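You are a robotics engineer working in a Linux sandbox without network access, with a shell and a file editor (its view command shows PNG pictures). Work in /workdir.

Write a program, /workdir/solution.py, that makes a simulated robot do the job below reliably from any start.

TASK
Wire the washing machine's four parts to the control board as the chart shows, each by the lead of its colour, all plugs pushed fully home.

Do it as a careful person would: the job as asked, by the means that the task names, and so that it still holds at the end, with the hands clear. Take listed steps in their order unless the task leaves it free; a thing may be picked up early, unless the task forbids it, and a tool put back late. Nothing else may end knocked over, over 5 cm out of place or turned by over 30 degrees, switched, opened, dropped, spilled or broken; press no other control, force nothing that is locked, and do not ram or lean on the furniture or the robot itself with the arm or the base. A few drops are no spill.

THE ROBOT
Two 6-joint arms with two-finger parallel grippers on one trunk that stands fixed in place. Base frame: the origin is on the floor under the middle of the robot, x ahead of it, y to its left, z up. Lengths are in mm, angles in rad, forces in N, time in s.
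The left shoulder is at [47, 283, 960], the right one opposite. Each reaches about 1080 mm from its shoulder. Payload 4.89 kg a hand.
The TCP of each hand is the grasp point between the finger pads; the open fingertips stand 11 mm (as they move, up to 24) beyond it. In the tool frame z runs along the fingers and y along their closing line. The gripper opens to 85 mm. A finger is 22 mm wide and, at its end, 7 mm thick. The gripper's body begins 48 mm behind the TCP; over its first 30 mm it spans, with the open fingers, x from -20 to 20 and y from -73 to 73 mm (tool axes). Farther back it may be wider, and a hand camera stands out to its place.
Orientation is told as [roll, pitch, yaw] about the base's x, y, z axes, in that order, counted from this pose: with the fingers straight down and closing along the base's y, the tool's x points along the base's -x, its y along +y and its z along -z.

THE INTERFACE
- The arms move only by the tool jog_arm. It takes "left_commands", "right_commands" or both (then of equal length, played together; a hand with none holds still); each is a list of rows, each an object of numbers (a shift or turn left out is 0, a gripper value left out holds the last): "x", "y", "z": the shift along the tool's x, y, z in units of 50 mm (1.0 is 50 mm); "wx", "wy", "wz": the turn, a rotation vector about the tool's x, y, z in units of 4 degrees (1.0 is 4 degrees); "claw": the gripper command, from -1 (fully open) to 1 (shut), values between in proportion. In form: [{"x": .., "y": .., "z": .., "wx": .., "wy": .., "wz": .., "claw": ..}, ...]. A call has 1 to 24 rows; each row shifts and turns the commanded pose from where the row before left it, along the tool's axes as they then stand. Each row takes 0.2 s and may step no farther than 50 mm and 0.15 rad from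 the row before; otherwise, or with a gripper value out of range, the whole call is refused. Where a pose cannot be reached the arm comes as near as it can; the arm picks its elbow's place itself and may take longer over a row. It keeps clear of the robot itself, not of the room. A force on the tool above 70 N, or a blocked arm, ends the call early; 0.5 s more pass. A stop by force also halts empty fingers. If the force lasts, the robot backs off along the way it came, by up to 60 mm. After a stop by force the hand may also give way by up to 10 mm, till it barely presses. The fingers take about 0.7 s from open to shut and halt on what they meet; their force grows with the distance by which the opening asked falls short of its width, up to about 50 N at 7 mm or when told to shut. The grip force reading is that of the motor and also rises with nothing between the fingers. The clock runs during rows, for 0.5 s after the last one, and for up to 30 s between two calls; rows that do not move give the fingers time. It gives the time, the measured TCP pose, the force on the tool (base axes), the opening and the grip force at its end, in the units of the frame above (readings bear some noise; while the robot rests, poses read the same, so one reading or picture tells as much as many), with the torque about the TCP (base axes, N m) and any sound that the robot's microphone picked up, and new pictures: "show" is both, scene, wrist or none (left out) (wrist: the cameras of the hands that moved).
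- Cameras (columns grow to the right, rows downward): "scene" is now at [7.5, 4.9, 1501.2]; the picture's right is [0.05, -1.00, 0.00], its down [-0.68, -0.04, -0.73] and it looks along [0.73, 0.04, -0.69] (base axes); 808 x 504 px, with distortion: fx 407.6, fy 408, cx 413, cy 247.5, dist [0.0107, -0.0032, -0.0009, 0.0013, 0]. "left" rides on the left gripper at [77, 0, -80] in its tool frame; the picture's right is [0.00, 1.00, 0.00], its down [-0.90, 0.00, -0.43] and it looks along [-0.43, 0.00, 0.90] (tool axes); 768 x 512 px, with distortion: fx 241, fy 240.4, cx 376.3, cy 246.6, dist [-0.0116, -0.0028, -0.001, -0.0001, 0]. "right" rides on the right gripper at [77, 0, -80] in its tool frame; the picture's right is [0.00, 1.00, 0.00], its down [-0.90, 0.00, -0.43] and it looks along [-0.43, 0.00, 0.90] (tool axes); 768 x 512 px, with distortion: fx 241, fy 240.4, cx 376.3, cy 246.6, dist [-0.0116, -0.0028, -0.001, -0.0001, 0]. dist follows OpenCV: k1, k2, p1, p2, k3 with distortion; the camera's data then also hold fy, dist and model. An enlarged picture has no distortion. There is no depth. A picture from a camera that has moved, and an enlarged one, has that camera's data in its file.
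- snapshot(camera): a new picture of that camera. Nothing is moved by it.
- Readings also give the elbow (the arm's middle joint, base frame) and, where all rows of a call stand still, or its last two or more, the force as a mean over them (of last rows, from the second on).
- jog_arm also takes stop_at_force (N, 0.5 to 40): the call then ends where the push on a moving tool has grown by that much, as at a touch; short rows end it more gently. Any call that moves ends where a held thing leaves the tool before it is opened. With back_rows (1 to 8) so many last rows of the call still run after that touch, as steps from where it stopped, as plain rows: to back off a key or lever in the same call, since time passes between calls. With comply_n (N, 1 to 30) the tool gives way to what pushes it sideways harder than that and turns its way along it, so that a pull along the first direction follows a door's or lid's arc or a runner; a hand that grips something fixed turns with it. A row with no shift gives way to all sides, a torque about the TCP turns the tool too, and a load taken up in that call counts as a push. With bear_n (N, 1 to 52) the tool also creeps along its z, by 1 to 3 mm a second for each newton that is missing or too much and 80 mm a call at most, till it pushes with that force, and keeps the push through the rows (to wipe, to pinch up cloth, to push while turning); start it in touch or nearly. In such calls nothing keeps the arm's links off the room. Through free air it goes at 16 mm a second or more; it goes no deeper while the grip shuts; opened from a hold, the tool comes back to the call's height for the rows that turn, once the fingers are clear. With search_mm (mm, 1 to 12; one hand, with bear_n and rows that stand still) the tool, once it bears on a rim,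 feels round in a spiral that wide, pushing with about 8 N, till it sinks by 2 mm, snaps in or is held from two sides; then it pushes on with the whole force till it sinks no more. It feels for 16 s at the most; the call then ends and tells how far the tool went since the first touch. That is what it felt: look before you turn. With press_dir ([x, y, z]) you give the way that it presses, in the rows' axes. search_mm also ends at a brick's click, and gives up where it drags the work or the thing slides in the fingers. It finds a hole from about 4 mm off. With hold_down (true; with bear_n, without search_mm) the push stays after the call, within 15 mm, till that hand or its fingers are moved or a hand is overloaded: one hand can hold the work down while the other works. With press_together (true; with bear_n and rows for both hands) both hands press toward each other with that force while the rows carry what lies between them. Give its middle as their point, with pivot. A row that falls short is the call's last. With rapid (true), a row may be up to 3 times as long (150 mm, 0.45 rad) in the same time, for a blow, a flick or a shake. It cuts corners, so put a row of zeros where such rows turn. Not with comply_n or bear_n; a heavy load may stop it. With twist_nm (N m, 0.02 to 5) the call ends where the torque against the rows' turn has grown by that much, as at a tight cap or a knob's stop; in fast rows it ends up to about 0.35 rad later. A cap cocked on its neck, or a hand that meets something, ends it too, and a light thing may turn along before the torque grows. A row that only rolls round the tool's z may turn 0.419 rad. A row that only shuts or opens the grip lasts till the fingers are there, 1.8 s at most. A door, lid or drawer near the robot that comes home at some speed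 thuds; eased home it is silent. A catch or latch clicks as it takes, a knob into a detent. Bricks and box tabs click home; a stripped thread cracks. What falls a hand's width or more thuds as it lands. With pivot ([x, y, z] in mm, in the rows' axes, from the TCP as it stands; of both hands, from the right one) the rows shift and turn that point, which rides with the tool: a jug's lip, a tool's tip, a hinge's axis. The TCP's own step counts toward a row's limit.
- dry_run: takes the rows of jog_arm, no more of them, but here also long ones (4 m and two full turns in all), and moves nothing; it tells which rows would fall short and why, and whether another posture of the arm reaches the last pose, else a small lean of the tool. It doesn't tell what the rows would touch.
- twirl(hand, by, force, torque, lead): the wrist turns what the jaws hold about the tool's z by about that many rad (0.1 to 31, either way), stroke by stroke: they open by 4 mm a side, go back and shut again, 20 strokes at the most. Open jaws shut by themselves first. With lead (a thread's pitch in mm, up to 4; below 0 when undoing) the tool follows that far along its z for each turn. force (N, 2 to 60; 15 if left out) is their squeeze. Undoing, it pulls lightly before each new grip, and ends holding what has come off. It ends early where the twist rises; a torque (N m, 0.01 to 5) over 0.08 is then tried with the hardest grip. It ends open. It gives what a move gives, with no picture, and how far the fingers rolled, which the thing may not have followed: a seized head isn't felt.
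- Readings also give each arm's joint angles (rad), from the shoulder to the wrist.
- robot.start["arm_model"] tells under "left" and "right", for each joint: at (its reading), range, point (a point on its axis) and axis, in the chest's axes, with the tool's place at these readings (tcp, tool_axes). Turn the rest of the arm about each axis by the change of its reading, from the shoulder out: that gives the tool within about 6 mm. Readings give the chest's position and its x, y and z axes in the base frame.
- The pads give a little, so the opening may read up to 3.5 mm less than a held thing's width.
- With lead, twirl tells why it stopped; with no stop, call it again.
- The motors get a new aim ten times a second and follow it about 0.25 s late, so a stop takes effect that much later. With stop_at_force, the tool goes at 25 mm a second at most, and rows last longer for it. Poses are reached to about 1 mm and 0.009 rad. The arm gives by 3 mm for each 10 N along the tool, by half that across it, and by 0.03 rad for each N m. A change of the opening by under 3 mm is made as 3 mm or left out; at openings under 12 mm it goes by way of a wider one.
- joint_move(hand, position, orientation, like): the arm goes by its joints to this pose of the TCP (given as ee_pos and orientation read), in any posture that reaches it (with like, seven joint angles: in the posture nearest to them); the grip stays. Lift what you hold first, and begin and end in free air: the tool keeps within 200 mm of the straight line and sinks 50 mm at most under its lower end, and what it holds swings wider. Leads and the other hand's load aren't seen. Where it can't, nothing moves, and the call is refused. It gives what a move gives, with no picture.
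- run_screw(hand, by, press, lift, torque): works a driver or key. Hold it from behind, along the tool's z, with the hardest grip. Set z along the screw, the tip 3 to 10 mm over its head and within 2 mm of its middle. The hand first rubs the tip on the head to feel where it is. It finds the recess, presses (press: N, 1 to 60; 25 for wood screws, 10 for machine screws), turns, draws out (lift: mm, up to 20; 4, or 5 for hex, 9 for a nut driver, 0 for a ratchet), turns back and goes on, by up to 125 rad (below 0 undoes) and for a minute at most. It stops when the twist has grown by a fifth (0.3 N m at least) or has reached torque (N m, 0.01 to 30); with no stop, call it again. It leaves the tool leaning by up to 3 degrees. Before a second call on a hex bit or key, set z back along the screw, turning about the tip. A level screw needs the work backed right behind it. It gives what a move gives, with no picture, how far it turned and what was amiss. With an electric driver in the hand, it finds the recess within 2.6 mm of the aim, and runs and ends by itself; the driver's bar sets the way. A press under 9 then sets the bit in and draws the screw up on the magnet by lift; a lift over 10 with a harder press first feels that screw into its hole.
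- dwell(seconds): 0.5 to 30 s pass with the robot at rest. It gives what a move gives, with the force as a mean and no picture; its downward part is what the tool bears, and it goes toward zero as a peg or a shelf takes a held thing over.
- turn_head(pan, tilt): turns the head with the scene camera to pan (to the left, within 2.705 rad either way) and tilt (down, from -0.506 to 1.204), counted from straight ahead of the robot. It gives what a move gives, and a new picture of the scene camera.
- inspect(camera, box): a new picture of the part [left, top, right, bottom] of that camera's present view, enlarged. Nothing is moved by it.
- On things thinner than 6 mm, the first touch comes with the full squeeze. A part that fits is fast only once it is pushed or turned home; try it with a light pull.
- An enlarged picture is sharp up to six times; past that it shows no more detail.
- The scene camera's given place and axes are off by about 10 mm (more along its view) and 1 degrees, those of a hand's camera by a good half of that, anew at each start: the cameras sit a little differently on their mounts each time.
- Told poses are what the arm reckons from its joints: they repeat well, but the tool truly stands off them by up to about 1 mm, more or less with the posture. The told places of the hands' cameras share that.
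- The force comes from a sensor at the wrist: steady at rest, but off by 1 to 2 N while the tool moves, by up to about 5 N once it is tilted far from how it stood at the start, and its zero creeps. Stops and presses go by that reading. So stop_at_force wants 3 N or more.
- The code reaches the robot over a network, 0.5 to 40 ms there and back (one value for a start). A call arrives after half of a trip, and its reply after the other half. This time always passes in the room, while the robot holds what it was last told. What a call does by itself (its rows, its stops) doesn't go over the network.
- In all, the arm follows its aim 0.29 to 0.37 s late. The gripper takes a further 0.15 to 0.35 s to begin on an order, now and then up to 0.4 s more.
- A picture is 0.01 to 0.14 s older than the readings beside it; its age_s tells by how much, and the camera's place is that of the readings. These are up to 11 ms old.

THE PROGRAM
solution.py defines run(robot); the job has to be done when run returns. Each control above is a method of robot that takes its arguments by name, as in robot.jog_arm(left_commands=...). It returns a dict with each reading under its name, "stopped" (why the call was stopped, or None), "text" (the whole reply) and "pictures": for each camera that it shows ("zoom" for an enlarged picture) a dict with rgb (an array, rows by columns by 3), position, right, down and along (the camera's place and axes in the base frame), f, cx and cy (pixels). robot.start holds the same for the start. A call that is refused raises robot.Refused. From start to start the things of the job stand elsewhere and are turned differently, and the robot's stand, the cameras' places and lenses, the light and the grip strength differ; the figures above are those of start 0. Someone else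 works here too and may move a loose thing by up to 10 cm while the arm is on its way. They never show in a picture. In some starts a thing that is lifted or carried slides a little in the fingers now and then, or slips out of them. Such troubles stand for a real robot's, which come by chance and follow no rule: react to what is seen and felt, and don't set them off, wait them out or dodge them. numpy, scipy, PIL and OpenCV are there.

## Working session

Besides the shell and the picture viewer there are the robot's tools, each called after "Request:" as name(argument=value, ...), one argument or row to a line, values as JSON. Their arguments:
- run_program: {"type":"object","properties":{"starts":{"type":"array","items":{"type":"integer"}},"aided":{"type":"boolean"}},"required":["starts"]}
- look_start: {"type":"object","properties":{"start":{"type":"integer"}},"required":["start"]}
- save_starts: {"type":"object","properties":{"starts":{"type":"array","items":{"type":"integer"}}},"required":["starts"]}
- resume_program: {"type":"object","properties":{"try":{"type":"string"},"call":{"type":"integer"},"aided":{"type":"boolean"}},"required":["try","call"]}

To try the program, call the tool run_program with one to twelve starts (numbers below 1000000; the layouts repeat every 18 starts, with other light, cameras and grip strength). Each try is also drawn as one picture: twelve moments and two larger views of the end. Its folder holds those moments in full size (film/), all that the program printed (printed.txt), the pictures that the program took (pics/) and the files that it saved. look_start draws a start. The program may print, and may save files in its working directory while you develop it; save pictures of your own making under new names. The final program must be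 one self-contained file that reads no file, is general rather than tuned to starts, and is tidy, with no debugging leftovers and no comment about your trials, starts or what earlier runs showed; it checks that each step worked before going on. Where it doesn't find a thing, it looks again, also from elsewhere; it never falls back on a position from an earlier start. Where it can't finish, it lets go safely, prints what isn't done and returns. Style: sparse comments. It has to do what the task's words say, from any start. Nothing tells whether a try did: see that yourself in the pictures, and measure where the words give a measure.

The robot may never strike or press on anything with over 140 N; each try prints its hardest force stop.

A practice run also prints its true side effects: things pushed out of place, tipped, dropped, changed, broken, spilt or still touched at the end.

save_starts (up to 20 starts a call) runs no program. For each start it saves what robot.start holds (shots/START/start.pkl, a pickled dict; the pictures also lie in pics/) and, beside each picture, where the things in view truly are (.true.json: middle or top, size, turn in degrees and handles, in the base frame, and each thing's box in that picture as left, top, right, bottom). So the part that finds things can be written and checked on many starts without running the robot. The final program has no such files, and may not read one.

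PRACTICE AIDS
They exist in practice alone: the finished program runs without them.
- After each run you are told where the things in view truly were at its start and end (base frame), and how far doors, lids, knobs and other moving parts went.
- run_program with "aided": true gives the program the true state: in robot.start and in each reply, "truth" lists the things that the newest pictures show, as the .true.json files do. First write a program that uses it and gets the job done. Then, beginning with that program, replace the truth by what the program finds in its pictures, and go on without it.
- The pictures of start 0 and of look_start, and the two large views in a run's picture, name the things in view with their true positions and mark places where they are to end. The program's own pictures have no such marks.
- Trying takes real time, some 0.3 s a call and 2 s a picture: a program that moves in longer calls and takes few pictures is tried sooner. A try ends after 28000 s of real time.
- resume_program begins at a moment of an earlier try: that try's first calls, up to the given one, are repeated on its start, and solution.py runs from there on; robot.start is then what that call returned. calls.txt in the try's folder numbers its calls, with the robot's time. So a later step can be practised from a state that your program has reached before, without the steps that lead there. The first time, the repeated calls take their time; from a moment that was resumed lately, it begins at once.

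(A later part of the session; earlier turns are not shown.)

```bash
cd /workdir && cat src/e_plan.py
```

```text
def stances(plug):
    """The plug's axes, turned so that the fingers close along y and come from z, each with its width."""
    nose = plug.R[:, 0]
    if abs(nose[2]) > 0.75:
        return [(plug @ rolled(roll), 2 * BODY[1 + roll // 90 % 2]) for roll in (0, 180, 90, 270)]
    wide_side_up = abs(plug.R[2, 2]) > abs(plug.R[2, 1])
    return [(Pose(plug.p, plug_axes(bearing(nose), math.asin(nose[2]), 0)), 2 * BODY[1 if wide_side_up else 2])]


def rolled(degrees):
    return Pose(np.zeros(3), plug_axes(0, 0, degrees * DEG))


class Grasp:
    """A way to take a plug, with the hand leaning over its cable; `grip` is the plug in the tool's axes."""

    def __init__(self, arm, stance, width, lean, rise, flipped=False):
        way = -1 if flipped else 1
        R = tool_axes(math.pi * flipped, way * lean * DEG)
        # The fingertip's rear corner dips beside the body; its front corner leaves room for a cable under it.
        corner = np.array([BODY[0] - 6 - 2 * FINGER_HALF_WIDTH * math.cos(lean * DEG), 0, rise + width / 2 - BODY[1] - BODY[2]])
        tool = Pose(corner + R @ [way * FINGER_HALF_WIDTH, 0, -FINGER_TIP], R)
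        self.arm, self.width, self.opening = arm, width, width + 12
        self.kind = (arm.name, lean, flipped)
        self.pose, self.grip = stance @ tool, tool.inverse() @ rolled(0 if width > BODY[1] + BODY[2] else 90)


def holding_spheres(grip):
    width = 2 * (BODY @ abs(grip.R[1]))
    return np.vstack([hand_spheres(width), np.r_[grip.p, 7], np.r_[grip.at(X * 20), 4]])


def seat_pose(socket, way):
    """A plug that is home in the socket, one way round or the other."""
    wide = socket.R[:, 0] * way
    return Pose(socket.p + Z * BODY[0], np.column_stack([-Z, wide, np.cross(-Z, wide)]))


def reach_cost(spare):
    return max(0.0, 1 - spare / 50) ** 2


def lane_points(start, lane, end, count):
    """Evenly spaced places (u, v) that lead over to a lane, along it and from there to the end."""
    corners = np.array([start[:2], (lane, 0.7 * start[1] + 0.3 * end[1]), (lane, end[1]), end[:2]])
    lengths = np.r_[0, np.cumsum(np.linalg.norm(np.diff(corners, axis=0), axis=1) + 1e-6)]
    count = max(count, math.ceil(lengths[-1] / 18))
    return np.column_stack([np.interp(np.arange(1, count + 1) / count * lengths[-1], lengths, c) for c in corners.T])


def within(points, centre, radius):
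    offsets = points - centre
    return centre + offsets * np.minimum(1, radius / np.linalg.norm(offsets, axis=-1, keepdims=True))


def trail(points, tail, last_reach):
    """The track of a lead's far plug as the near one passes the points, and by how much the lead is shoved."""
    track, shove = [tail], 0.0
    for point, reach in zip(points, np.linspace(LEAD_LENGTH, last_reach, len(points))):
        shove = max(shove, reach - np.linalg.norm(track[-1] - point))
        track.append(within(track[-1], point, reach))
    return np.array(track), shove


# `goal` is a socket's index or a pose on the table, `way` the tool's poses from the grasp to just short of it.
Move = collections.namedtuple("Move", "cost grasp goal way")


class Planner(Cell):
    """Chooses grasps and ways. The leads are springy, so they are pulled, never shoved or twisted if it can be helped."""

    def __init__(self, robot):
        super().__init__(robot)
        self.wiring, self.clutter = {}, {}
        self.setbacks = collections.Counter()
        self.prospects = {}

    def anchor(self, colour):
        """The socket that holds one end of the lead, or None."""
        return next((k for k in self.wiring[colour] if k in self.plugged), None)

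    def free_sockets(self, colour):
        return [k for k in self.wiring[colour] if k not in self.plugged]

    def place(self, pose):
        return self.panel.local(pose.p)[:2]

    def lying(self, place, yaw):
        return self.panel @ Pose([*place, BODY[2] - SOCKET_OVER_TABLE], plug_axes(yaw, 0, 0))

    def sprung(self, anchor, angle):
        """How the free plug comes to lie when its lead points that way from the socket."""
        place = (Y * SOCKET_ROW[anchor] + level(angle) * LEAD_SPAN)[:2]
        return self.lying(place, angle + math.copysign(12 * DEG, angle))

    def crowding(self, colour, plug):
        """0 where no other lead is near the fingers' places beside the plug, 1 where one lies there."""
        spots = self.panel.local(plug.at([[x, 0, 0] for x in (-12, 0)]))[:, :2]
        return float(np.clip((34 - self.clutter[colour].query(spots)[0].min()) / 12, 0, 1))

    def place_cost(self, colour, plug):
        u, v = self.place(plug)
        on_panel = np.clip(min(u - PANEL_FRONT + 45, PANEL_END + 45 - abs(v)) / 12, 0, 3)
        return self.crowding(colour, plug) + on_panel + max(0, self.table_edge + 65 - u) / 12

    def trail_cost(self, colour, track, shove):
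        brushed = np.linalg.norm(np.diff(track, axis=0), axis=1) @ (self.clutter[colour].query(track[1:])[0] < 12)
        return min(brushed / 150, 0.8) + max(0, shove - 35) / 20

    def grasps(self, colour, plug, leans, flips=(False,)):
        """Grasps that an arm can make, each with its cost; the first lean is the best."""
        found, rise = [], 5.5 if self.crowding(colour, plug) > 0.3 else 2.5
        for (stance, width), arm, lean, flipped in itertools.product(stances(plug), self.arms, leans, flips):
            for higher in (0, 3):
                grasp = Grasp(arm, stance, width, lean, rise + higher, flipped)
                spare = min(self.spare_reach(arm, grasp.pose.shifted(Z * up), hand_spheres(grasp.opening), 0.5) for up in (0, 70))
                if spare > 8:
                    found.append((reach_cost(spare) + abs(lean - leans[0]) / 30 + higher / 6 + self.setbacks[colour, grasp.kind], grasp))
                if spare > 8 or arm.linkage.solve(grasp.pose)[1] < 8:
                    break
        return found

    def at_gate(self, home):
        return home.shifted(self.panel.R[:, 0] * GATE + Z * (CARRY_HEIGHT - SOCKET_OVER_TABLE - BODY[0]))

    def homes(self, colour, arm, grip, target):
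        """The tool's poses, with their costs, for a plug held like this that is home in the target socket."""
        toward_partner = unit(self.holes[sum(self.wiring[colour]) - target] - self.holes[target])
        for way in (1, -1):
            pose = seat_pose(self.socket(target), way) @ grip.inverse()
            spare = min(self.spare_reach(arm, p, hand_spheres(30), 0.3) for p in (pose, pose.shifted(-35 * pose.R[:, 2])))
            if spare > 4:
                yield reach_cost(spare) + 2 * max(0, level(heading_of(pose.R)) @ toward_partner), pose

    def insertions(self, colour, plug, target):
        """Cost, grasp and home pose for each way to put the plug straight into the target socket."""
        return sorted(((cost + extra + (spin_between(grasp.pose.R, home.R) / 2) ** 2, grasp, home)
                       for cost, grasp in self.grasps(colour, plug, (58, 64, 52, 46, 40, 34))
                       for extra, home in self.homes(colour, grasp.arm, grasp.grip, target)), key=lambda option: option[0])

    def prospect(self, colour, anchor, angle):
        """The cost of the lead's second plug if the lead comes to point that way from its first socket."""
        total = 0.0
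        for step in (math.floor(angle / (5 * DEG)), math.ceil(angle / (5 * DEG))):
            if (anchor, step) not in self.prospects:
                options = self.insertions(colour, self.sprung(anchor, step * 5 * DEG), sum(self.wiring[colour]) - anchor)
                self.prospects[anchor, step] = min([option[0] for option in options] + [3.0])
            total += self.prospects[anchor, step] / 2
        return total + self.place_cost(colour, self.sprung(anchor, angle))

    def best_lane(self, colour, plug, tail, target):
        """Cost and lane for pulling a lead to the target socket, by where that leaves its other plug."""
        if tail is None:
            return 0.0, GATE
        found, socket = [], np.array([0, SOCKET_ROW[target]])
        for lane in np.arange(-65, self.table_edge + 35, -25):
            track, shove = trail(lane_points(self.place(plug), lane, socket, 16), self.place(tail), LEAD_SPAN)
            cost = self.trail_cost(colour, track, shove)
            found.append((cost + (self.prospect(colour, target, bearing(track[-1] - socket)) if cost < 5 else 5), lane))
        return min(found)

    def wirings(self, colour, plug, tail, limit):
        """Cost, grasp, target, home pose and lane for each way to plug this end in that costs less than the limit."""
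        found = []
        for target in self.free_sockets(colour):
            cost, lane = self.best_lane(colour, plug, tail, target)
            if cost < limit:
                found += [(cost + extra, grasp, target, home, lane) for extra, grasp, home in self.insertions(colour, plug, target)]
        return sorted((option for option in found if option[0] < limit), key=lambda option: option[0])

    def carry_way(self, colour, arm, start, grip, lane, goal):
        """Tool poses that take a held plug up, along the lane and over the goal, or None."""
        lifted = start.shifted(Z * max(self.table + CARRY_HEIGHT - (start @ grip).p[2], 0))
        turns = len(line(Pose(goal.p, start.R), goal, 1.0))
        points = lane_points(self.place(start @ grip), lane, self.place(goal @ grip), turns)
        if self.anchor(colour) is not None:
            points = within(points, np.array([0, SOCKET_ROW[self.anchor(colour)]]), LEAD_SPAN + 2)
        heights = np.linspace((lifted @ grip).p[2], self.table + CARRY_HEIGHT, len(points)) - self.panel.p[2]
        axes = [pose.R for pose in line(Pose(np.zeros(3), start.R), Pose(X * (len(points) - 1e-6), goal.R), 1.0)]
        poses = line(start, lifted, 12.0) + [Pose(self.panel.at([*point, z]) - R @ grip.p, R) for point, z, R in zip(points, heights, axes)]
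        return poses if self.passable(arm, [start] + poses, holding_spheres(grip), 1) else None

    def resting_places(self, colour, plug, tail):
        """Cost and pose of the places on the table from which the lead's wiring can go on, the best first."""
        anchor, found = self.anchor(colour), []
        if anchor is not None:
            side = np.sign(SOCKET_ROW[self.free_sockets(colour)[0]] - SOCKET_ROW[anchor])
            for angle in side * np.arange(107.5, 140, 5) * DEG:
                cost = self.prospect(colour, anchor, angle) + self.setbacks[colour, round(angle, 2)]
                found.append((cost, self.lying(self.place(self.sprung(anchor, angle)), angle)))
            return sorted(found, key=lambda option: option[0])
        start, end, states = self.place(plug), self.place(tail), []
        for place in itertools.product(np.arange(-100, self.table_edge + 55, -30), span(480, 40.0)):
            track, shove = trail(lane_points(start, place[0], place, 4), end, LEAD_LENGTH)
            yaw = bearing(place - track[-1])
            rest = self.lying(place, yaw)
            trailed = tail if np.linalg.norm(track[-1] - end) < 30 else self.lying(track[-1], yaw + math.pi)
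            cost = self.trail_cost(colour, track, shove) + self.place_cost(colour, rest) + np.linalg.norm(place - start) / 800
            states.append((cost + 2 - 2 * rest.R[:, 0] @ unit(plug.p - tail.p), rest, trailed))
        limit = 12.0
        for cost, rest, trailed in sorted(states, key=lambda state: state[0]):
            options = [option for ends in ((rest, trailed), (trailed, rest)) if cost < limit
                       for option in self.wirings(colour, *ends, limit - cost)[:1]]
            if options:
                found.append((cost + min(option[0] for option in options), rest))
                limit = min(limit, found[-1][0] + 0.3)
        return sorted(found, key=lambda option: option[0])

    def set_down(self, colour, arm, start, grip, rest):
        """The tool's pose that lays the held plug at `rest`, and the way there; or None."""
        for roll in (0, 180, 90, 270):
            pose = (rest @ rolled(roll) @ grip.inverse()).shifted(Z * (2.5 if roll % 180 else 1.0))
            if pose.R[2, 2] < -0.3 and abs(pose.R[2, 1]) < 0.2 and self.spare_reach(arm, pose, hand_spheres(32), -1) > 8:
                way = self.carry_way(colour, arm, start, grip, self.place(rest)[0], pose)
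                if way:
                    return pose, way
        return None

    def direct_move(self, colour, plug, tail):
        for cost, grasp, target, home, lane in self.wirings(colour, plug, tail, 9.0):
            way = self.carry_way(colour, grasp.arm, grasp.pose, grasp.grip, lane, self.at_gate(home))
            if way:
                return Move(cost + self.crowding(colour, plug), grasp, target, way)
        return Move(math.inf, None, None, None)

    def shifting_move(self, colour, plug, tail):
        grasps = self.grasps(colour, plug, (15, 0, 35, 55), (False, True))
        places = self.resting_places(colour, plug, tail) if grasps else []
        base = 1.3 + self.crowding(colour, plug) + 0.6 * self.setbacks[colour, "shifted"]
        for (cost, grasp), (extra, rest) in sorted(itertools.product(grasps, places), key=lambda pair: pair[0][0] + pair[1][0]):
            landing = self.set_down(colour, grasp.arm, grasp.pose, grasp.grip, rest)
            if landing:
                return Move(base + cost + extra, grasp, *landing)
        return Move(math.inf, None, None, None)

    def best_move(self, colour, ends):
        """The best move for one of the given (plug, other loose plug or None), and its index."""
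        moves = [(self.direct_move(colour, *pair), k) for k, pair in enumerate(ends)]
        if min(move.cost for move, _ in moves) > 1.8:
            moves += [(self.shifting_move(colour, *pair), k) for k, pair in enumerate(ends)]
        return min(moves, key=lambda option: option[0].cost)
```

```bash
cd /workdir && cat /tmp/src_v2/e_job_old.py && cat dev/debug.py
```

```text
class Grasp:
    """A way to take a plug: the arm, the tool's pose, and the plug's pose in the tool's axes."""

    def __init__(self, arm, plug, lean, rise, flipped=False):
        nose = plug.R[:, 0]
        wide_side_up = abs(plug.R[2, 2]) > abs(plug.R[2, 1])
        self.arm, self.lean, self.rise, self.flipped = arm, lean, rise, flipped
        self.width, height = 2 * (BODY[1:] if wide_side_up else BODY[:0:-1])
        way = -1 if flipped else 1
        pitch = math.asin(np.clip(nose[2], -1, 1))
        squared = Pose(plug.p, plug_axes(bearing(nose), pitch, 0 if wide_side_up else 90 * DEG))
        R = tool_axes(bearing(nose * way), way * (lean + pitch))
        up = np.cross(nose, np.cross(Z, nose))
        # The fingertip's rear corner dips beside the body; its front corner stays behind the body's face.
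        corner = plug.p + nose * (BODY[0] - 2.5 - 2 * FINGER_HALF_WIDTH * math.cos(lean)) + unit(up) * (rise - height / 2)
        self.pose = Pose(corner + R @ [way * FINGER_HALF_WIDTH, 0, -FINGER_TIP], R)
        self.grip = self.pose.inverse() @ squared
        self.opening = self.width + 11

    def again(self, plug):
        return Grasp(self.arm, plug, self.lean, self.rise, self.flipped)


def holding_spheres(grip):
    width = 2 * (BODY @ abs(grip.R[1]))
    return np.vstack([hand_spheres(width), np.r_[grip.p, 7], np.r_[grip.at(X * 20), 4]])


def seat_pose(socket, way):
    """A plug that is home in the socket, one way round or the other."""
    wide = socket.R[:, 0] * way
    return Pose(socket.p + Z * BODY[0], np.column_stack([-Z, wide, np.cross(-Z, wide)]))


def reach_cost(spare):
    return max(0.0, 1 - spare / 50) ** 2


class Wirer(Cell):
    """Finds the plugs, carries them to their sockets and pushes them home."""

    def __init__(self, robot):
        super().__init__(robot)
        self.random = np.random.default_rng(0)
        self.clutter = np.zeros((0, 2))

    def look_over_table(self):
        """Rough poses of the plugs in front of the panel, by colour; notes where leads lie."""
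        for arm in self.arms:
            self.park(arm)
        places = self.panel.at(grid(np.arange(-300, -10, 1.0), span(700, 1.0)) + Z * (7 - SOCKET_OVER_TABLE))
        halves = [self.zoom("scene", [self.panel.at([u, side * v, -40]) for u in (-230, 0) for v in (-20, 620)], 20)
                  for side in (-1, 1)]
        left_half = self.panel.local(places)[..., 1:2] > 0
        image = np.where(left_half, halves[1].sample(places), halves[0].sample(places))
        plugs, self.clutter = {}, np.zeros((0, 2))
        for colour in COLOURS:
            mask = cv2.morphologyEx(colour_mask(image, colour), cv2.MORPH_CLOSE, disc(1)) & (abs(places[..., 1]) < 690)
            self.clutter = np.vstack([self.clutter, places[::2, ::2][mask[::2, ::2] > 0][:, :2]])
            count, _, stats, middles = cv2.connectedComponentsWithStats(cv2.erode(mask, disc(5), borderValue=0))
            plugs[colour] = []
            for k in sorted(range(1, count), key=lambda k: -stats[k, cv2.CC_STAT_AREA])[:4]:
                column, row = np.rint(middles[k]).astype(int)
                middle = places[row, column]
                outline = Silhouette(halves[int(left_half[row, column, 0])], middle, colour, 40.0, 0.4)
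                guesses = [Pose(middle, plug_axes(yaw * DEG, 0, roll * DEG)) for yaw in range(0, 360, 20) for roll in (0, 90)]
                if 20 < stats[k, cv2.CC_STAT_AREA] < 900:
                    plugs[colour].append(fit_plug([outline], guesses, [30, 30, 1, 0.01, 0.01, 1])[0][0])
        return plugs

    def look_closely(self, near, colour):
        """The plug's pose from several pictures by the nearer hand, or None."""
        arm = max(self.arms, key=lambda a: a.side * near[1])
        views, taken = [], [self.holes[k] + Z * BODY[0] for k in self.seated]
        for u, v, tilt in ((-50, 110, 0), (-50, -110, 0), (95, 0, 20), (-90, 0, -10)):
            place = np.r_[near[:2] + [u + 50, arm.side * v], self.table + 145]
            self.fly(arm, self.within_reach(arm, Pose(place, tool_axes(math.pi, tilt * DEG))))
            views.append(self.zoom(arm.name, near, 55))
            if len(views) > 2:
                plug, share = locate_plug(views, near, colour, self.table, taken)
                if plug is None or share > (0.5 if len(views) == 3 else 0.35):
                    return plug
        return None

    def crowding(self, plug):
        """How much of other leads lies where the fingers come down."""
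        along, across, _ = ((np.c_[self.clutter, 0 * self.clutter[:, 0]] - plug.p) @ turned(Z * bearing(plug.R[:, 0]))).T
        return np.sum((along > -26) & (along < 10) & (abs(across) > 17) & (abs(across) < 30)) / 40

    def grasp_cost(self, grasp):
        spheres = hand_spheres(grasp.opening)
        spare = min(self.spare_reach(grasp.arm, grasp.pose.shifted(Z * up), spheres, 0.5) for up in (0, 45))
        return math.inf if spare < 8 else reach_cost(spare)

    def insertions(self, arm, grip, target, anchor):
        """Tool poses, with their costs, that put a plug held like this home in the target socket."""
        found = []
        for way in (1, -1):
            pose = seat_pose(self.socket(target), way) @ grip.inverse()
            spare = min(self.spare_reach(arm, pose.shifted(Z * up), hand_spheres(26), 0.3) for up in (0, 60))
            if spare > 4:
                exit_way = -level(heading_of(pose.R))
                backward = 0 if anchor is None else max(0, -exit_way @ unit(self.holes[anchor] - self.holes[target]))
                found.append((reach_cost(spare) + 5 * backward, pose))
        return sorted(found, key=lambda option: option[0])

    def direct_grasps(self, plug, target, anchor, rise=2.0):
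        """Grasps, with their costs, from which the plug can go straight into the target socket."""
        found = []
        for arm, lean in itertools.product(self.arms, (60, 65, 54, 48, 40, 32)):
            grasp = Grasp(arm, plug, lean * DEG, rise)
            cost = self.grasp_cost(grasp) + abs(lean - 60) / 30
            if cost < math.inf:
                for extra, pose in self.insertions(arm, grasp.grip, target, anchor):
                    swing = abs(wrap(heading_of(pose.R) - heading_of(grasp.pose.R))) / math.pi
                    found.append((cost + extra + swing * (1.0 if anchor is None else 0.3), grasp))
        return sorted((option for option in found if option[0] < 4), key=lambda option: option[0])

    def tethered(self, anchor, grip):
        if anchor is None:
            return lambda pose: True
        return lambda pose: np.linalg.norm((pose @ grip).at(-20 * X) - self.holes[anchor] - Z * 50) < LEAD_SPAN

    def resting_places(self, plug, target, anchor):
        """Poses on the table from which the plug could go straight in, the best first."""
        origin = plug.p if anchor is None else self.holes[anchor]
        others = self.clutter[np.linalg.norm(self.clutter - plug.p[:2], axis=1) > 30]
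        found = []
        for u, v, yaw in itertools.product((-105, -135, -165), span(420, 35.0), (-115, -90, -65, 65, 90, 115)):
            rest = self.panel @ Pose([u, v, BODY[2] - SOCKET_OVER_TABLE], plug_axes(yaw * DEG, 0, 0))
            away = (rest.p - origin)[:2]
            distance = np.linalg.norm(away) + 1
            if anchor is not None and not 110 < distance < LEAD_SPAN - 25:
                continue
            busy = np.sum(np.linalg.norm(others - rest.p[:2], axis=1) < 38) / 25
            cost = busy + (1 - rest.R[:2, 0] @ away / distance) + abs(abs(yaw) - 90) / 100
            found.append((cost + (distance / 400 if anchor is None else abs(distance - 220) / 150), rest))
        found = [(cost + options[0][0] * 2, rest) for cost, rest in sorted(found, key=lambda option: option[0])[:150]
                 for options in [self.direct_grasps(rest, target, anchor)] if options]
        return sorted(found, key=lambda option: option[0])

    def set_down_pose(self, arm, grip, places):
        """The cheapest of the resting places that this grip can lay the plug in, and the tool's pose for it."""
        for cost, rest in places:
            for roll in (0, 180, 90, 270):
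                pose = rest @ Pose(np.zeros(3), plug_axes(0, 0, roll * DEG)) @ grip.inverse()
                pose = pose.shifted(Z * (2.5 if roll % 180 else 1.0))
                if pose.R[2, 2] < -0.3 and abs(pose.R[2, 1]) < 0.2 and all(
                        self.spare_reach(arm, pose.shifted(Z * up), hand_spheres(30), 0) > 8 for up in (0, 45)):
                    return cost, pose
        return math.inf, None

    def shifting_grasps(self, plug, places, rise=2.0):
        """Grasps, with their costs, that can move the plug to one of the resting places."""
        found = []
        for arm, lean, flipped in itertools.product(self.arms, (15, 0, 35, 55), (False, True)):
            grasp = Grasp(arm, plug, lean * DEG, rise, flipped)
            cost = self.grasp_cost(grasp)
            if cost < math.inf:
                cost += self.set_down_pose(arm, grasp.grip, places)[0]
                found.append((cost + abs(lean - 15) / 100, grasp))
        return sorted((option for option in found if option[0] < math.inf), key=lambda option: option[0])

    def pick(self, grasp, plug, colour):
        """Takes the plug and lifts it; returns its pose in the tool's axes."""
        arm = grasp.arm
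        for other in self.arms:
            if other is not arm:
                self.park(other)
        arm.open_to(grasp.opening)
        self.fly(arm, grasp.pose.shifted(Z * 45))
        view = self.zoom(arm.name, plug.p, 35)
        guesses = [plug.shifted([dx, dy, 0]) for dx in span(4, 1) for dy in span(4, 1)]
        plug, share = fit_plug([Edges(view, plug.p)], guesses, [5, 5, 0.1, 0.005, 0.005, 0.1])[0]
        if share < 0.4:
            raise Trouble(f"the {colour} plug isn't where it was")
        grasp = grasp.again(plug)
        arm.line(grasp.pose.shifted(Z * 22))
        arm.line(grasp.pose, 3.0, stop_at_force=7)
        if arm.pose.p[2] - grasp.pose.p[2] > 4 or abs(arm.shut() - grasp.width) > 1.6:
            width = arm.opening
            self.let_go(arm, grasp.opening, Z * 45)
            raise Trouble(f"no clean grip on the {colour} plug (opening {width:.0f} mm)")
        grip = arm.pose.inverse() @ grasp.pose @ grasp.grip
        grip.p[1] = 0
        self.carry(arm, between(arm.aim, grasp.pose.shifted(Z * 45), 0, 10.0, 0.1), grasp.width)
        return self.measure_grip(arm, self.zoom(arm.name, (arm.pose @ grip).p, 32), grip, colour)

    def let_go(self, arm, opening, away):
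        arm.open_to(opening)
        arm.line(arm.aim.shifted(away), 10.0)

    def carry(self, arm, poses, width):
        went = arm.follow(poses + poses[-1:] * 2)
        if arm.opening < width - 2.5:
            raise Trouble("the plug has slipped out of the fingers")
        if not went:
            raise Trouble(f"the {arm.name} arm was stopped: {arm.reply['stopped']}")

    def measure_grip(self, arm, view, grip, colour):
        """The held plug's pose in the tool's axes; it may have slid since `grip` was measured."""
        held = arm.pose @ grip
        guesses = [held.shifted(held.R[:, 0] * slide) for slide in span(10, 1)]
        pinched = (EDGE_PARTS == "body") & (abs(np.cross(FACE_A, FACE_B) @ grip.R[1]) < 0.5)
        plug, share = fit_plug([Edges(view, held.p)], guesses, [10, 1, 0.05, 0.005, 0.005, 0.005],
                               np.column_stack([held.R[:, 0], arm.pose.R[:, 1], np.cross(held.R[:, 0], arm.pose.R[:, 1])]),
                               1.0 - pinched)[0]
        if share < 0.2:
            raise Trouble(f"the {colour} plug can't be made out in the fingers")
        return arm.pose.inverse() @ plug

    def lay_down(self, arm, grip, pose, anchor):
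        poses = self.route(arm, arm.aim, pose.shifted(Z * 25), holding_spheres(grip), self.table + 65, 18.0,
                           self.tethered(anchor, grip))
        if poses is None:
            raise Trouble("there is no way to a place on the table")
        self.carry(arm, poses, arm.opening)
        arm.line(pose, 3.0, stop_at_force=6)
        self.let_go(arm, arm.opening + 12, Z * 45)

    def hover(self, arm, grip, colour, target, anchor):
        """Brings the plug over the socket; returns the grip, the socket and the tool's pose for a seated plug."""
        for _, home in self.insertions(arm, grip, target, anchor):
            high = home.shifted(Z * (NOSE_LENGTH + 35))
            poses = self.route(arm, arm.aim, high.shifted(-self.panel.R[:, 0] * 60), holding_spheres(grip),
                               self.table + 75, 18.0, self.tethered(anchor, grip))
            if poses:
                break
        else:
            raise Trouble(f"there is no way to the socket with this grip on the {colour} plug")
        poses += between(poses[-1], high, 0, 15.0, 0.1) + between(high, home.shifted(Z * (NOSE_LENGTH + 18)), 0, 10.0, 0.1)
        self.carry(arm, poses, arm.opening)
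        socket = self.socket(target)
        grip = self.measure_grip(arm, self.zoom(arm.name, (arm.pose @ grip).p, 27), grip, colour)
        homes = [seat_pose(socket, way) @ grip.inverse() for way in (1, -1)]
        return grip, socket, max(homes, key=lambda pose: np.trace(pose.R.T @ arm.aim.R))

    def enter(self, arm, grip, socket, home):
        """Lowers the nose into the hole, feeling for it if need be."""
        def depth():
            return (socket.p - (arm.pose @ grip).at(NOSE_TIP * X))[2]

        arm.line(home.shifted(Z * (NOSE_LENGTH + 3)), 8.0)
        arm.line(home.shifted(Z * (NOSE_LENGTH - 9)), 1.2, stop_at_force=12)
        if depth() < 2.6:
            arm.send([{}] * 3, bear_n=20, search_mm=5, press_dir=[float(v) for v in arm.aim.R.T @ -Z])
            arm.aim = arm.pose
        aside = np.linalg.norm((socket.p - (arm.pose @ grip).at(NOSE_TIP * X))[:2])
        if depth() < 2.6 or aside > 7:
            arm.line(arm.aim.shifted(Z * (max(depth(), 0) + 20)), 5.0)
            raise Trouble("the plug's nose hasn't found the hole")
        return depth()

    def push_home(self, arm, distance):
        """Pushes straight down, harder each time, till the plug snaps; tells whether it did."""
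        home, along = arm.pose.shifted(-Z * distance), arm.pose.R[:, 2]
        for force in (20, 32, 44, 54):
            give = -force * 0.15 * (Z + along * along[2])
            went = arm.line(Pose(home.p + give, arm.aim.R), 2.0)
            snapped = "heard" in arm.reply["text"] and any(word in arm.reply["text"] for word in ("snap", "click"))
            if snapped or not went:
                break
        arm.line(Pose(arm.pose.p, arm.aim.R), 5.0)
        return snapped

    def gap_under(self, view, target, colour):
        """How far a plug stands proud of the socket, or None if there is none of that colour."""
        seat = seat_pose(self.socket(target), 1)
        plug, share = fit_plug([Edges(view, seat.p)], [seat.shifted(Z * gap) for gap in range(12)],
                               [0.5, 0.5, 10, 0.01, 0.01, 0.02], trust=1.0 * (EDGE_PARTS != "nose"))[0]
        return plug.p[2] - seat.p[2] if share > 0.3 else None

    def plug_in(self, arm, grip, colour, target, anchor):
        grip, socket, home = self.hover(arm, grip, colour, target, anchor)
        snapped = self.push_home(arm, NOSE_LENGTH - self.enter(arm, grip, socket, home))
        self.let_go(arm, arm.opening + 8, -40 * arm.aim.R[:, 2])
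        gap = self.gap_under(self.zoom(arm.name, socket.p + Z * 14, 28), target, colour)
        if not snapped and (gap is None or gap > 1.2):
            raise Trouble(f"the {colour} plug hasn't gone home")
        self.seated[target] = colour

    def attempt(self, colour, target, anchor):
        """One go at a loose plug of the lead: into the target socket if it can, else to a better place."""
        spots = self.look_over_table()[colour]
        spots.sort(key=lambda p: self.crowding(p) + min([c for c, _ in self.direct_grasps(p, target, anchor)] + [6]))
        plug = next(filter(None, (self.look_closely(spot.p, colour) for spot in spots)), None)
        if plug is None:
            raise Trouble(f"no loose {colour} plug is in sight")
        rise = 5.0 if self.crowding(plug) > 0.1 else 2.0
        direct = self.direct_grasps(plug, target, anchor, rise)
        if direct:
            grasp = direct[0][1]
            grip = self.pick(grasp, plug, colour)
            try:
                self.plug_in(grasp.arm, grip, colour, target, anchor)
            except Trouble:
                if abs(grasp.arm.opening - grasp.width) < 2:
                    pose = self.set_down_pose(grasp.arm, grip, self.resting_places(plug, target, anchor))[1]
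                    if pose is not None:
                        self.lay_down(grasp.arm, grip, pose, anchor)
                raise
            return
        places = self.resting_places(plug, target, anchor)
        shifting = self.shifting_grasps(plug, places, rise)
        if not shifting:
            raise Trouble(f"the {colour} plug can't be reached")
        grasp = shifting[0][1]
        self.pick(grasp, plug, colour)
        self.lay_down(grasp.arm, grasp.grip, self.set_down_pose(grasp.arm, grasp.grip, places)[1], anchor)

    def wire(self):
        for arm in self.arms:
            self.park(arm)
        self.find_panel()
        labels = self.survey()
        self.align_scene_camera()
        wiring = self.read_wiring(labels)
        print("chart:", wiring)
        for colour in ("blue", "yellow", "red", "green"):
            board, part = wiring[colour]
            for target, anchor in ((board, None), (part, board)):
                for _ in range(4):
                    try:
                        self.attempt(colour, target, anchor)
                    except Trouble as trouble:
                        print(trouble)
                        for arm in self.arms:
                            arm.open_to(30)
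                    if target in self.seated:
                        break
                else:
                    break
        self.look_over_table()
        print(self.seated)


def run(robot):
    Wirer(robot).wire()


# ---- debug hooks
np.set_printoptions(precision=1, suppress=True, linewidth=200)
import functools, time as _time
_W = [None]
def _f(v):
    if isinstance(v, Pose):
        return f"P({v.p} {Rotation.from_matrix(v.R).as_euler('xyz') / DEG})"
    if isinstance(v, Grasp):
        return f"G({v.arm.name} lean {v.lean / DEG:.0f} rise {v.rise} w {v.width} flip {v.flipped})"
    if isinstance(v, Arm): return v.name
    if isinstance(v, View): return 'view'
    if isinstance(v, (tuple, list)): return '(' + ', '.join(_f(x) for x in v[:6]) + ')'
    if isinstance(v, float): return f'{v:.2f}'
    return str(v)
class _Spy:
    def __init__(s, r): s.r, s.start, s.n, s.truth, s.clock = r, r.start, 0, None, 0
    def __getattr__(s, k):
        f = getattr(s.r, k)
        def g(**kw):
            r = f(**kw); s.n += 1; s.clock = r.get('clock', s.clock)
            if r.get('truth'): s.truth = r['truth']
            ex = [l for l in r['text'].split('\n') if l.startswith(('heard', 'stopped', 'the '))]
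            if ex and k == 'jog_arm': print(f'   [{s.n}]', ' / '.join(e[:110] for e in ex))
            return r
        return g
def _log(*a): print(f'[{_W[0].robot.n} {_W[0].robot.clock:.0f}s]', *a)
def _trace(cls, name, args=True, after=None):
    f = getattr(cls, name)
    def g(self, *a, **k):
        try: r = f(self, *a, **k)
        except Trouble as t:
            _log(name, _f(a), 'TROUBLE', t); raise
        _log(name, _f(a) if args else '', '->', _f(r) if after is None else after(self, a, r))
        return r
    setattr(cls, name, g)
_fit = fit_plug; _shares = []
def fit_plug(*a, **k):
    r = _fit(*a, **k); _shares.append(r[0]); return r
def _truth(self, p):
    t = [t for t in self.robot.truth or [] if 'plug' in t['name']]
    if not t or p is None: return ''
    t = min(t, key=lambda t: np.linalg.norm(t['centre'] - p.p))
    return f"err {p.at(3 * X) - t['centre']} true {t['yaw']} {t['tilt']} {t['foot_top_z']}"
def _g(g): return f"{g.p} {math.atan2(g.R[0, 0], g.R[2, 0]) / DEG:.1f}"
_trace(Wirer, 'look_closely', after=lambda s, a, r: f"{_f(r)} {_f([x[1] for x in _shares[-3::2]])} {_truth(s, r)}")
_trace(Wirer, 'pick', False, after=lambda s, a, r: f"{_f(a[0])} open {a[0].arm.opening} F {a[0].arm.reply[a[0].arm.name + '_finger_force']} pre {_f(_shares[-2])}")
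_trace(Wirer, 'measure_grip', False, after=lambda s, a, r: f"{_g(a[2])} => {_g(r)} {_f(_shares[-1][1])} {_truth(s, a[0].pose @ r)}")
_trace(Wirer, 'hover', False, after=lambda s, a, r: f"socket {a[3]} off {r[1].p - s.holes[a[3]]} heading {heading_of(r[2].R) / DEG:.0f} spare {a[0].linkage.solve(r[2])[1]:.0f}")
_trace(Wirer, 'enter', False, after=lambda s, a, r: f"depth {r:.1f} tip {(a[0].pose @ a[1]).at(NOSE_TIP * X) - a[2].p} F {a[0].force}")
_trace(Wirer, 'push_home', False, after=lambda s, a, r: f"{r} F {a[0].force}")
_trace(Wirer, 'gap_under', False, after=lambda s, a, r: f"{_f(r)} {_shares[-1][1]:.2f}")
_trace(Wirer, 'lay_down', False, after=lambda s, a, r: _f(a[2] @ a[1]))
_trace(Cell, 'survey', False, after=lambda s, a, r: f"{_f(s.panel)} {[(k, v[:3], v[3:] / DEG) for k, v in s.mounts.items()]} {s.panel.local(s.holes).T}")
_trace(Cell, 'align_scene_camera', False, after=lambda s, a, r: f"{s.mounts['scene'][:3]} {s.mounts['scene'][3:] / DEG}")
_att = Wirer.attempt
def _attempt(self, *a, **k):
    _log('ATTEMPT', *a)
    return _att(self, *a, **k)
Wirer.attempt = _attempt
_init = Wirer.__init__
def _init2(self, robot):
    _init(self, _Spy(robot)); _W[0] = self
Wirer.__init__ = _init2

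import pickle as _pk
_n = [0]
def _vd(v):
    d = dict(v.__dict__); d['told'] = (v.told.p, v.told.R); d['pose'] = (v.pose.p, v.pose.R)
    d['rgb'] = cv2.imencode('.png', v.rgb)[1].tobytes(); return d
def _save(kind, **d):
    _n[0] += 1; d['truth'] = _W[0].robot.truth; d['call'] = _W[0].robot.n
    _pk.dump(d, open(f'rec_{_W[0].robot.n:03d}_{kind}.pkl', 'wb'))
_lp = locate_plug
def locate_plug(views, near, colour, table, taken):
    r = _lp(views, near, colour, table, taken)
    _save('loose', views=[_vd(v) for v in views], near=near, colour=colour, table=table, taken=taken, out=r[0] and (r[0].p, r[0].R)); return r
_mg = Wirer.measure_grip
def _mg2(self, arm, view, grip, colour, *a, **k):
    _save('held', view=_vd(view), tool=(arm.pose.p, arm.pose.R), grip=(grip.p, grip.R), colour=colour, arm=arm.name)
    return _mg(self, arm, view, grip, colour, *a, **k)
Wirer.measure_grip = _mg2
_gu = Wirer.gap_under
def _gu2(self, view, target, colour, *a, **k):
    _save('gap', view=_vd(view), socket=(self.holes[target], self.panel.R), colour=colour)
    return _gu(self, view, target, colour, *a, **k)
Wirer.gap_under = _gu2
```

```bash
cd /workdir && cat dev/off.py dev/plan0.py dev/ov.py dev/base.py dev/last.sh dev/mont.py dev/scenes.py; ls runs; ls runs/009_start1 | head -30; tail -20 solution.py; nproc; free -g
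```

```text
import sys,pickle,glob,json,time
for f in ('a_geom','b_vision','c_arm'): exec(open(f'/workdir/src/{f}.py').read())
np.set_printoptions(precision=2,suppress=True,linewidth=160)
sys.path.insert(0,'/workdir/dev')
from vis0 import load
M0={'left':np.r_[-0.6,5.1,2.1,np.radians([.1,.6,-.3])],'right':np.r_[-0.8,.4,6.8,np.radians([-.5,.8,.2])],'scene':np.r_[4.6,1.6,14.5,np.radians([-.6,.3,-1.3])]}
def eul(P): return f"{P.p} {Rotation.from_matrix(P.R).as_euler('xyz')/DEG}"
def box_lines(lo,hi):
    c=np.array(list(itertools.product(*zip(lo,hi))),float)
    return [(c[i],c[j]) for i in range(8) for j in range(i) if bin(i^j).count('1')==1]
def draw(view,P,img=None,col=(255,0,255),scale=1):
    if img is None: img=cv2.resize(view.rgb[:,:,::-1].copy(),None,fx=scale,fy=scale,interpolation=cv2.INTER_CUBIC)
    L=box_lines(-BODY,BODY)+box_lines([12,-6,-4],[25,6,4])+[(np.array([-12,0,0.]),np.array([-20,0,0.]))]
    for a,b in L:
        a,b=[tuple(np.rint(((view.project(P.at(q))+.5)*scale-.5)*16).astype(int).tolist()) for q in (a,b)]
        cv2.line(img,a,b,col,1,cv2.LINE_AA,4)
    return img
def draw2(view,patch,P,scale=1.5,img=None,col=(255,0,255)):
    if img is None: img=cv2.resize(view.rgb[:,:,::-1].copy(),None,fx=scale,fy=scale,interpolation=cv2.INTER_CUBIC)
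    pts,nr,sh=visible_edges(patch,P.p[None],P.R[None])
    W=P.at(pts[0]); e,_,d,s=patch.misses(W[None],(nr@P.R.T))
    for k in np.nonzero(sh[0])[0]:
        a=tuple(np.rint(((view.project(W[k])+.5)*scale-.5)*16).astype(int).tolist())
        cv2.circle(img,a,32,(255,255,0) if d[0,k]<.35 else col,-1,cv2.LINE_AA,4)
    return img
def bracket(cam,start=0):
    st=pickle.load(open(f'/workdir/shots/{start%18}/start.pkl','rb'))
    Rm=Rotation.from_euler("xyz", st[f"{cam}_orientation"]).as_matrix()
    return Pose(st[f"{cam}_ee_pos"], Rm @ tool_axes(math.pi, 0)).inverse()@View(st['pictures'][cam]).told
def gp(px,pz,th,roll=0):
    n=np.array([math.sin(th*DEG),0,math.cos(th*DEG)]); R_=np.column_stack([n,Y,np.cross(n,Y)])
    return Pose([px,0,pz],R_@plug_axes(0,0,roll*DEG))
def g(P): return f"{P.p} {math.atan2(P.R[0,0],P.R[2,0])/DEG:.1f}"
def crop(im,c0,w,h):
    c0=c0.astype(int); return np.pad(im,((h,h),(w,w),(0,0)))[c0[1]+h//2:c0[1]+h//2+h,c0[0]+w//2:c0[0]+w//2+w]
def rview(d):
    v=View.__new__(View); v.__dict__.update(d); v.told=Pose(*d['told']); v.pose=Pose(*d['pose'])
    v.rgb=cv2.imdecode(np.frombuffer(d['rgb'],np.uint8),1); return v
def rec(f):
    d=pickle.load(open(f,'rb'))
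    if 'view' in d: d['view']=rview(d['view'])
    if 'views' in d: d['views']=[rview(v) for v in d['views']]
    return d
def sheet(ims,cols,out='/workdir/v/a.png'):
    ims=list(ims)
    while len(ims)%cols: ims.append(0*ims[0])
    cv2.imwrite(out,np.vstack([np.hstack(ims[i:i+cols]) for i in range(0,len(ims),cols)]))
def label(im,t):
    im=np.ascontiguousarray(im); cv2.putText(im,t,(3,14),0,.5,(255,0,255),1); return im
exec(open('/workdir/dev/off.py').read())
for f in ('d_cell','e_plan'): exec(open(f'/workdir/src/{f}.py').read())
class FakeRobot:
    def __init__(s,i): s.start=pickle.load(open(f'/workdir/shots/{i}/start.pkl','rb'))
def planner(i,cls=None):
    c=(cls or Planner)(FakeRobot(i)); d=rec(f'/workdir/dev/cells/{i}.pkl')
    c.panel,c.holes,c.table_edge=Pose(*d['panel']),d['holes'],d['edge']; c.views=d['views']
    c.wiring={'red': (3, 0), 'yellow': (2, 6), 'green': (5, 7), 'blue': (4, 1)}
    c.clutter={k:cKDTree([[9e3,9e3]]) for k in COLOURS}
    return c
exec(open('/workdir/dev/off.py').read())
ims=[]
for s in map(int,sys.argv[1:]):
    d=rec(f'/workdir/dev/cells/{s}.pkl'); P=Pose(*d['panel'])
    u=np.arange(20,-260,-1.4); v=np.arange(560,-560,-1.4)
    W=P.at(grid(u,v)-Z*40)
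    im=np.where(v[None,:,None]>0,d['views'][1].sample(W),d['views'][0].sample(W))[:,:,::-1].clip(0,255).astype(np.uint8)
    ims.append(label(im,str(s)))
sheet(ims,2)
import math, pickle, time
import numpy as np, cv2
from scipy.spatial.transform import Rotation as Rot
R0=np.diag([-1.,1.,-1.])
def rpy2R(o): return Rot.from_euler('xyz',o).as_matrix()@R0
def R2rpy(R): return Rot.from_matrix(R@R0).as_euler('xyz')
def rot(axis,deg):
    a=np.array(axis,float); return Rot.from_rotvec(a/np.linalg.norm(a)*math.radians(deg)).as_matrix()
X,Y,Z=np.eye(3)
class Bot:
    def __init__(s,robot):
        s.r=robot; s.last=robot.start; s.cmd={h:s.pose(h) for h in ('left','right')}; s.quiet=False
    def pose(s,h): return np.array(s.last[h+'_ee_pos'],float),rpy2R(s.last[h+'_orientation'])
    def rows(s,h,p,R,step=40.,turn=0.13,claw=None,frm=None):
        p0,Rs=frm or s.cmd[h]
        p=np.array(p,float)
        w=Rot.from_matrix(Rs.T@R).as_rotvec()
        n=max(1,int(math.ceil(max(np.linalg.norm(p-p0)/step,np.linalg.norm(w)/turn))))
        out=[]
        for i in range(n):
            Ri=Rs@Rot.from_rotvec(w*i/n).as_matrix()
            d=Ri.T@(p-p0)/n/50; ww=np.degrees(w/n)/4
            r=dict(x=d[0],y=d[1],z=d[2],wx=ww[0],wy=ww[1],wz=ww[2])
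            r={k:float(v) for k,v in r.items()}
            if claw is not None: r['claw']=claw
            out.append(r)
        return out
    def move(s,h,p,R,step=40.,turn=0.13,claw=None,**kw):
        rows=s.rows(h,p,R,step,turn,claw)
        for i in range(0,len(rows),24):
            s.last=s.r.jog_arm(**{h+'_commands':rows[i:i+24]},**kw)
            if s.last['stopped']: break
        q,Q=s.pose(h)
        s.cmd[h]=(q,Q) if s.last['stopped'] else (np.array(p,float),R)
        if not s.quiet: print(h,'->',np.round(p,1),'err',np.round(q-p,1),np.round(np.degrees(Rot.from_matrix(Q@R.T).as_rotvec()),2),'F',s.last[h+'_wrist_force'],'t',s.last['clock'],s.last['stopped'] or '')
        return s.last
    def claw(s,h,c,n=1,**kw):
        s.last=s.r.jog_arm(**{h+'_commands':[{'claw':c}]*n},**kw)
        print(h,'claw',c,s.last[h+'_opening'],s.last[h+'_finger_force'],s.last[h+'_wrist_force'])
        return s.last
    def zoom_at(s,cam,P,half_px,pic=None):
        pic=pic or s.r.snapshot(camera=cam)['pictures'][cam]
        d=np.array(P,float)-pic['position']
        u=pic['cx']+pic['f']*(d@pic['right'])/(d@pic['along']); v=pic['cy']+pic['f']*(d@pic['down'])/(d@pic['along'])
        H,W=pic['rgb'].shape[:2]
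        hx=half_px; hy=half_px*H/W
        u=min(max(u,hx),W-hx); v=min(max(v,hy),H-hy)
        return s.r.inspect(camera=cam,box=[int(u-hx),int(v-hy),int(u+hx),int(v+hy)])

def grasp_pose(c,n,a,back=13.,clear=1.):
    n=np.array(n,float); a=math.radians(a)
    z=n*math.sin(a)-Z*math.cos(a); x=n*math.cos(a)+Z*math.sin(a)
    R=np.c_[x,np.cross(z,x),z]
    corner=np.array([c[0],c[1],740+clear])+n*(12-back)
    return corner+11*x-23.5*z,R
def extra(r):
    return [l for l in r['text'].split('\n') if not l.startswith(('left_','right_','chest','head','clock','left joints','right joints'))]
#!/bin/bash
ls -d /workdir/runs/* | tail -1
import sys,cv2,numpy as np
out,cols,w=sys.argv[1],int(sys.argv[2]),int(sys.argv[3])
ims=[]
for f in sys.argv[4:]:
    im=cv2.imread(f); h=int(w*2/3)
    s=min(w/im.shape[1],h/im.shape[0])
    im=cv2.resize(im,None,fx=s,fy=s,interpolation=cv2.INTER_AREA)
    c=np.zeros((h,w,3),np.uint8); c[:im.shape[0],:im.shape[1]]=im[:h,:w]
    cv2.putText(c,f.split('/')[-1][:-4],(3,14),0,0.5,(255,0,255),1)
    ims.append(c)
while len(ims)%cols: ims.append(np.zeros_like(ims[0]))
cv2.imwrite(out,np.vstack([np.hstack(ims[i:i+cols]) for i in range(0,len(ims),cols)]))
# rectified overview pairs of a run
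import sys,glob,json,cv2,numpy as np
sys.path.insert(0,'/workdir/dev')
from vis0 import *
run=sys.argv[1]; x0,y0=float(sys.argv[2]),float(sys.argv[3])
fs=[f for f in sorted(glob.glob(run+'/pics/*_zoom.png')) if json.load(open(f[:-4]+'.json'))['position'][2]>1400]
fs=fs[3:]
pairs=[(a,b) for a,b in zip(fs,fs[1:]) if int(b.split('/')[-1][:3])-int(a.split('/')[-1][:3])==1]
u=np.arange(190,-310,-1.6); v=np.arange(580,-580,-1.6)
P=np.stack(np.broadcast_arrays(x0+u[:,None],y0+v[None,:],747.),-1)
ims=[];last=None
for a,b in pairs:
    im=np.where(v[None,:,None]>0,View(load(b)).sample(P),View(load(a)).sample(P))[:,:,::-1].copy()
    if last is not None and (cv2.GaussianBlur(cv2.absdiff(im,last),(0,0),1.5).max(-1)>50).sum()<40: continue
    last=im.copy()
    cv2.putText(im,a.split('/')[-1][:3],(5,20),0,.6,(255,0,255),2); ims.append(im)
if len(sys.argv)>4: ims=ims[int(sys.argv[4]):]
ims=ims[:10]
while len(ims)%2: ims.append(0*ims[0])
cv2.imwrite('/workdir/v/a.png',np.vstack([np.hstack(ims[i:i+2]) for i in range(0,len(ims),2)]))
002_start0
003_start0
004_start0
005_start0
006_start0
007_start0
008_start0
009_start0
009_start1
009_start2
009_start3
010_start1
011_start1
012_start0
012_start1
012_start2
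012_start3
012_start4
012_start5
012_start6
012_start7
012_start8
013_start10
013_start11
013_start12
013_start13
013_start14
013_start15
013_start16
013_start17
013_start9
calls.txt
film
film.png
pics
printed.txt
rec_043_loose.pkl
rec_051_held.pkl
rec_054_held.pkl
rec_062_gap.pkl
rec_071_loose.pkl
rec_079_held.pkl
rec_092_loose.pkl
rec_100_held.pkl
rec_113_loose.pkl
rec_121_held.pkl
rec_135_loose.pkl
rec_143_held.pkl
rec_146_held.pkl
rec_155_gap.pkl
rec_164_loose.pkl
rec_172_held.pkl
rec_176_held.pkl
rec_186_gap.pkl
rec_195_loose.pkl
rec_206_loose.pkl
rec_214_held.pkl
rec_227_loose.pkl
rec_235_held.pkl
rec_238_held.pkl
rec_249_gap.pkl
                if likeness[order].mean() > 0.6:
                    columns.append([sockets[k] for k in order[1]])
            if len(columns) == 2:
                return dict(zip(COLOURS, zip(*columns)))
        raise Trouble("the chart can't be read")

def run(robot):
    import pickle
    np.set_printoptions(precision=1, suppress=True, linewidth=200)
    c = Cell(robot)
    for arm in c.arms: c.park(arm)
    c.find_panel(); print('scene', c.panel.p)
    labels = c.survey(); print(c.panel.p, bearing(c.panel.R[:,0])/DEG, c.panel.local(c.holes).T)
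    c.align_scene_camera(); c.find_table_edge(); print('edge', c.table_edge, {k:(v[:3],v[3:]/DEG) for k,v in c.mounts.items()})
    print(c.read_wiring(labels))
    halves = [c.zoom("scene", [c.panel.at([u, side * v, -40]) for u in (-300, 100) for v in (-20, 620)], 20) for side in (-1, 1)]
    def vd(v):
        d = dict(v.__dict__); d['told'] = (v.told.p, v.told.R); d['pose'] = (v.pose.p, v.pose.R)
        d['rgb'] = cv2.imencode('.png', v.rgb)[1].tobytes(); return d
    pickle.dump(dict(views=[vd(v) for v in halves], panel=(c.panel.p,c.panel.R), holes=c.holes, mounts=c.mounts, balances=c.balances, edge=c.table_edge), open('cell.pkl','wb'))
2
               total        used        free      shared  buff/cache   available
Mem:               3           0           3           0           0           3
Swap:              0           0           0
```

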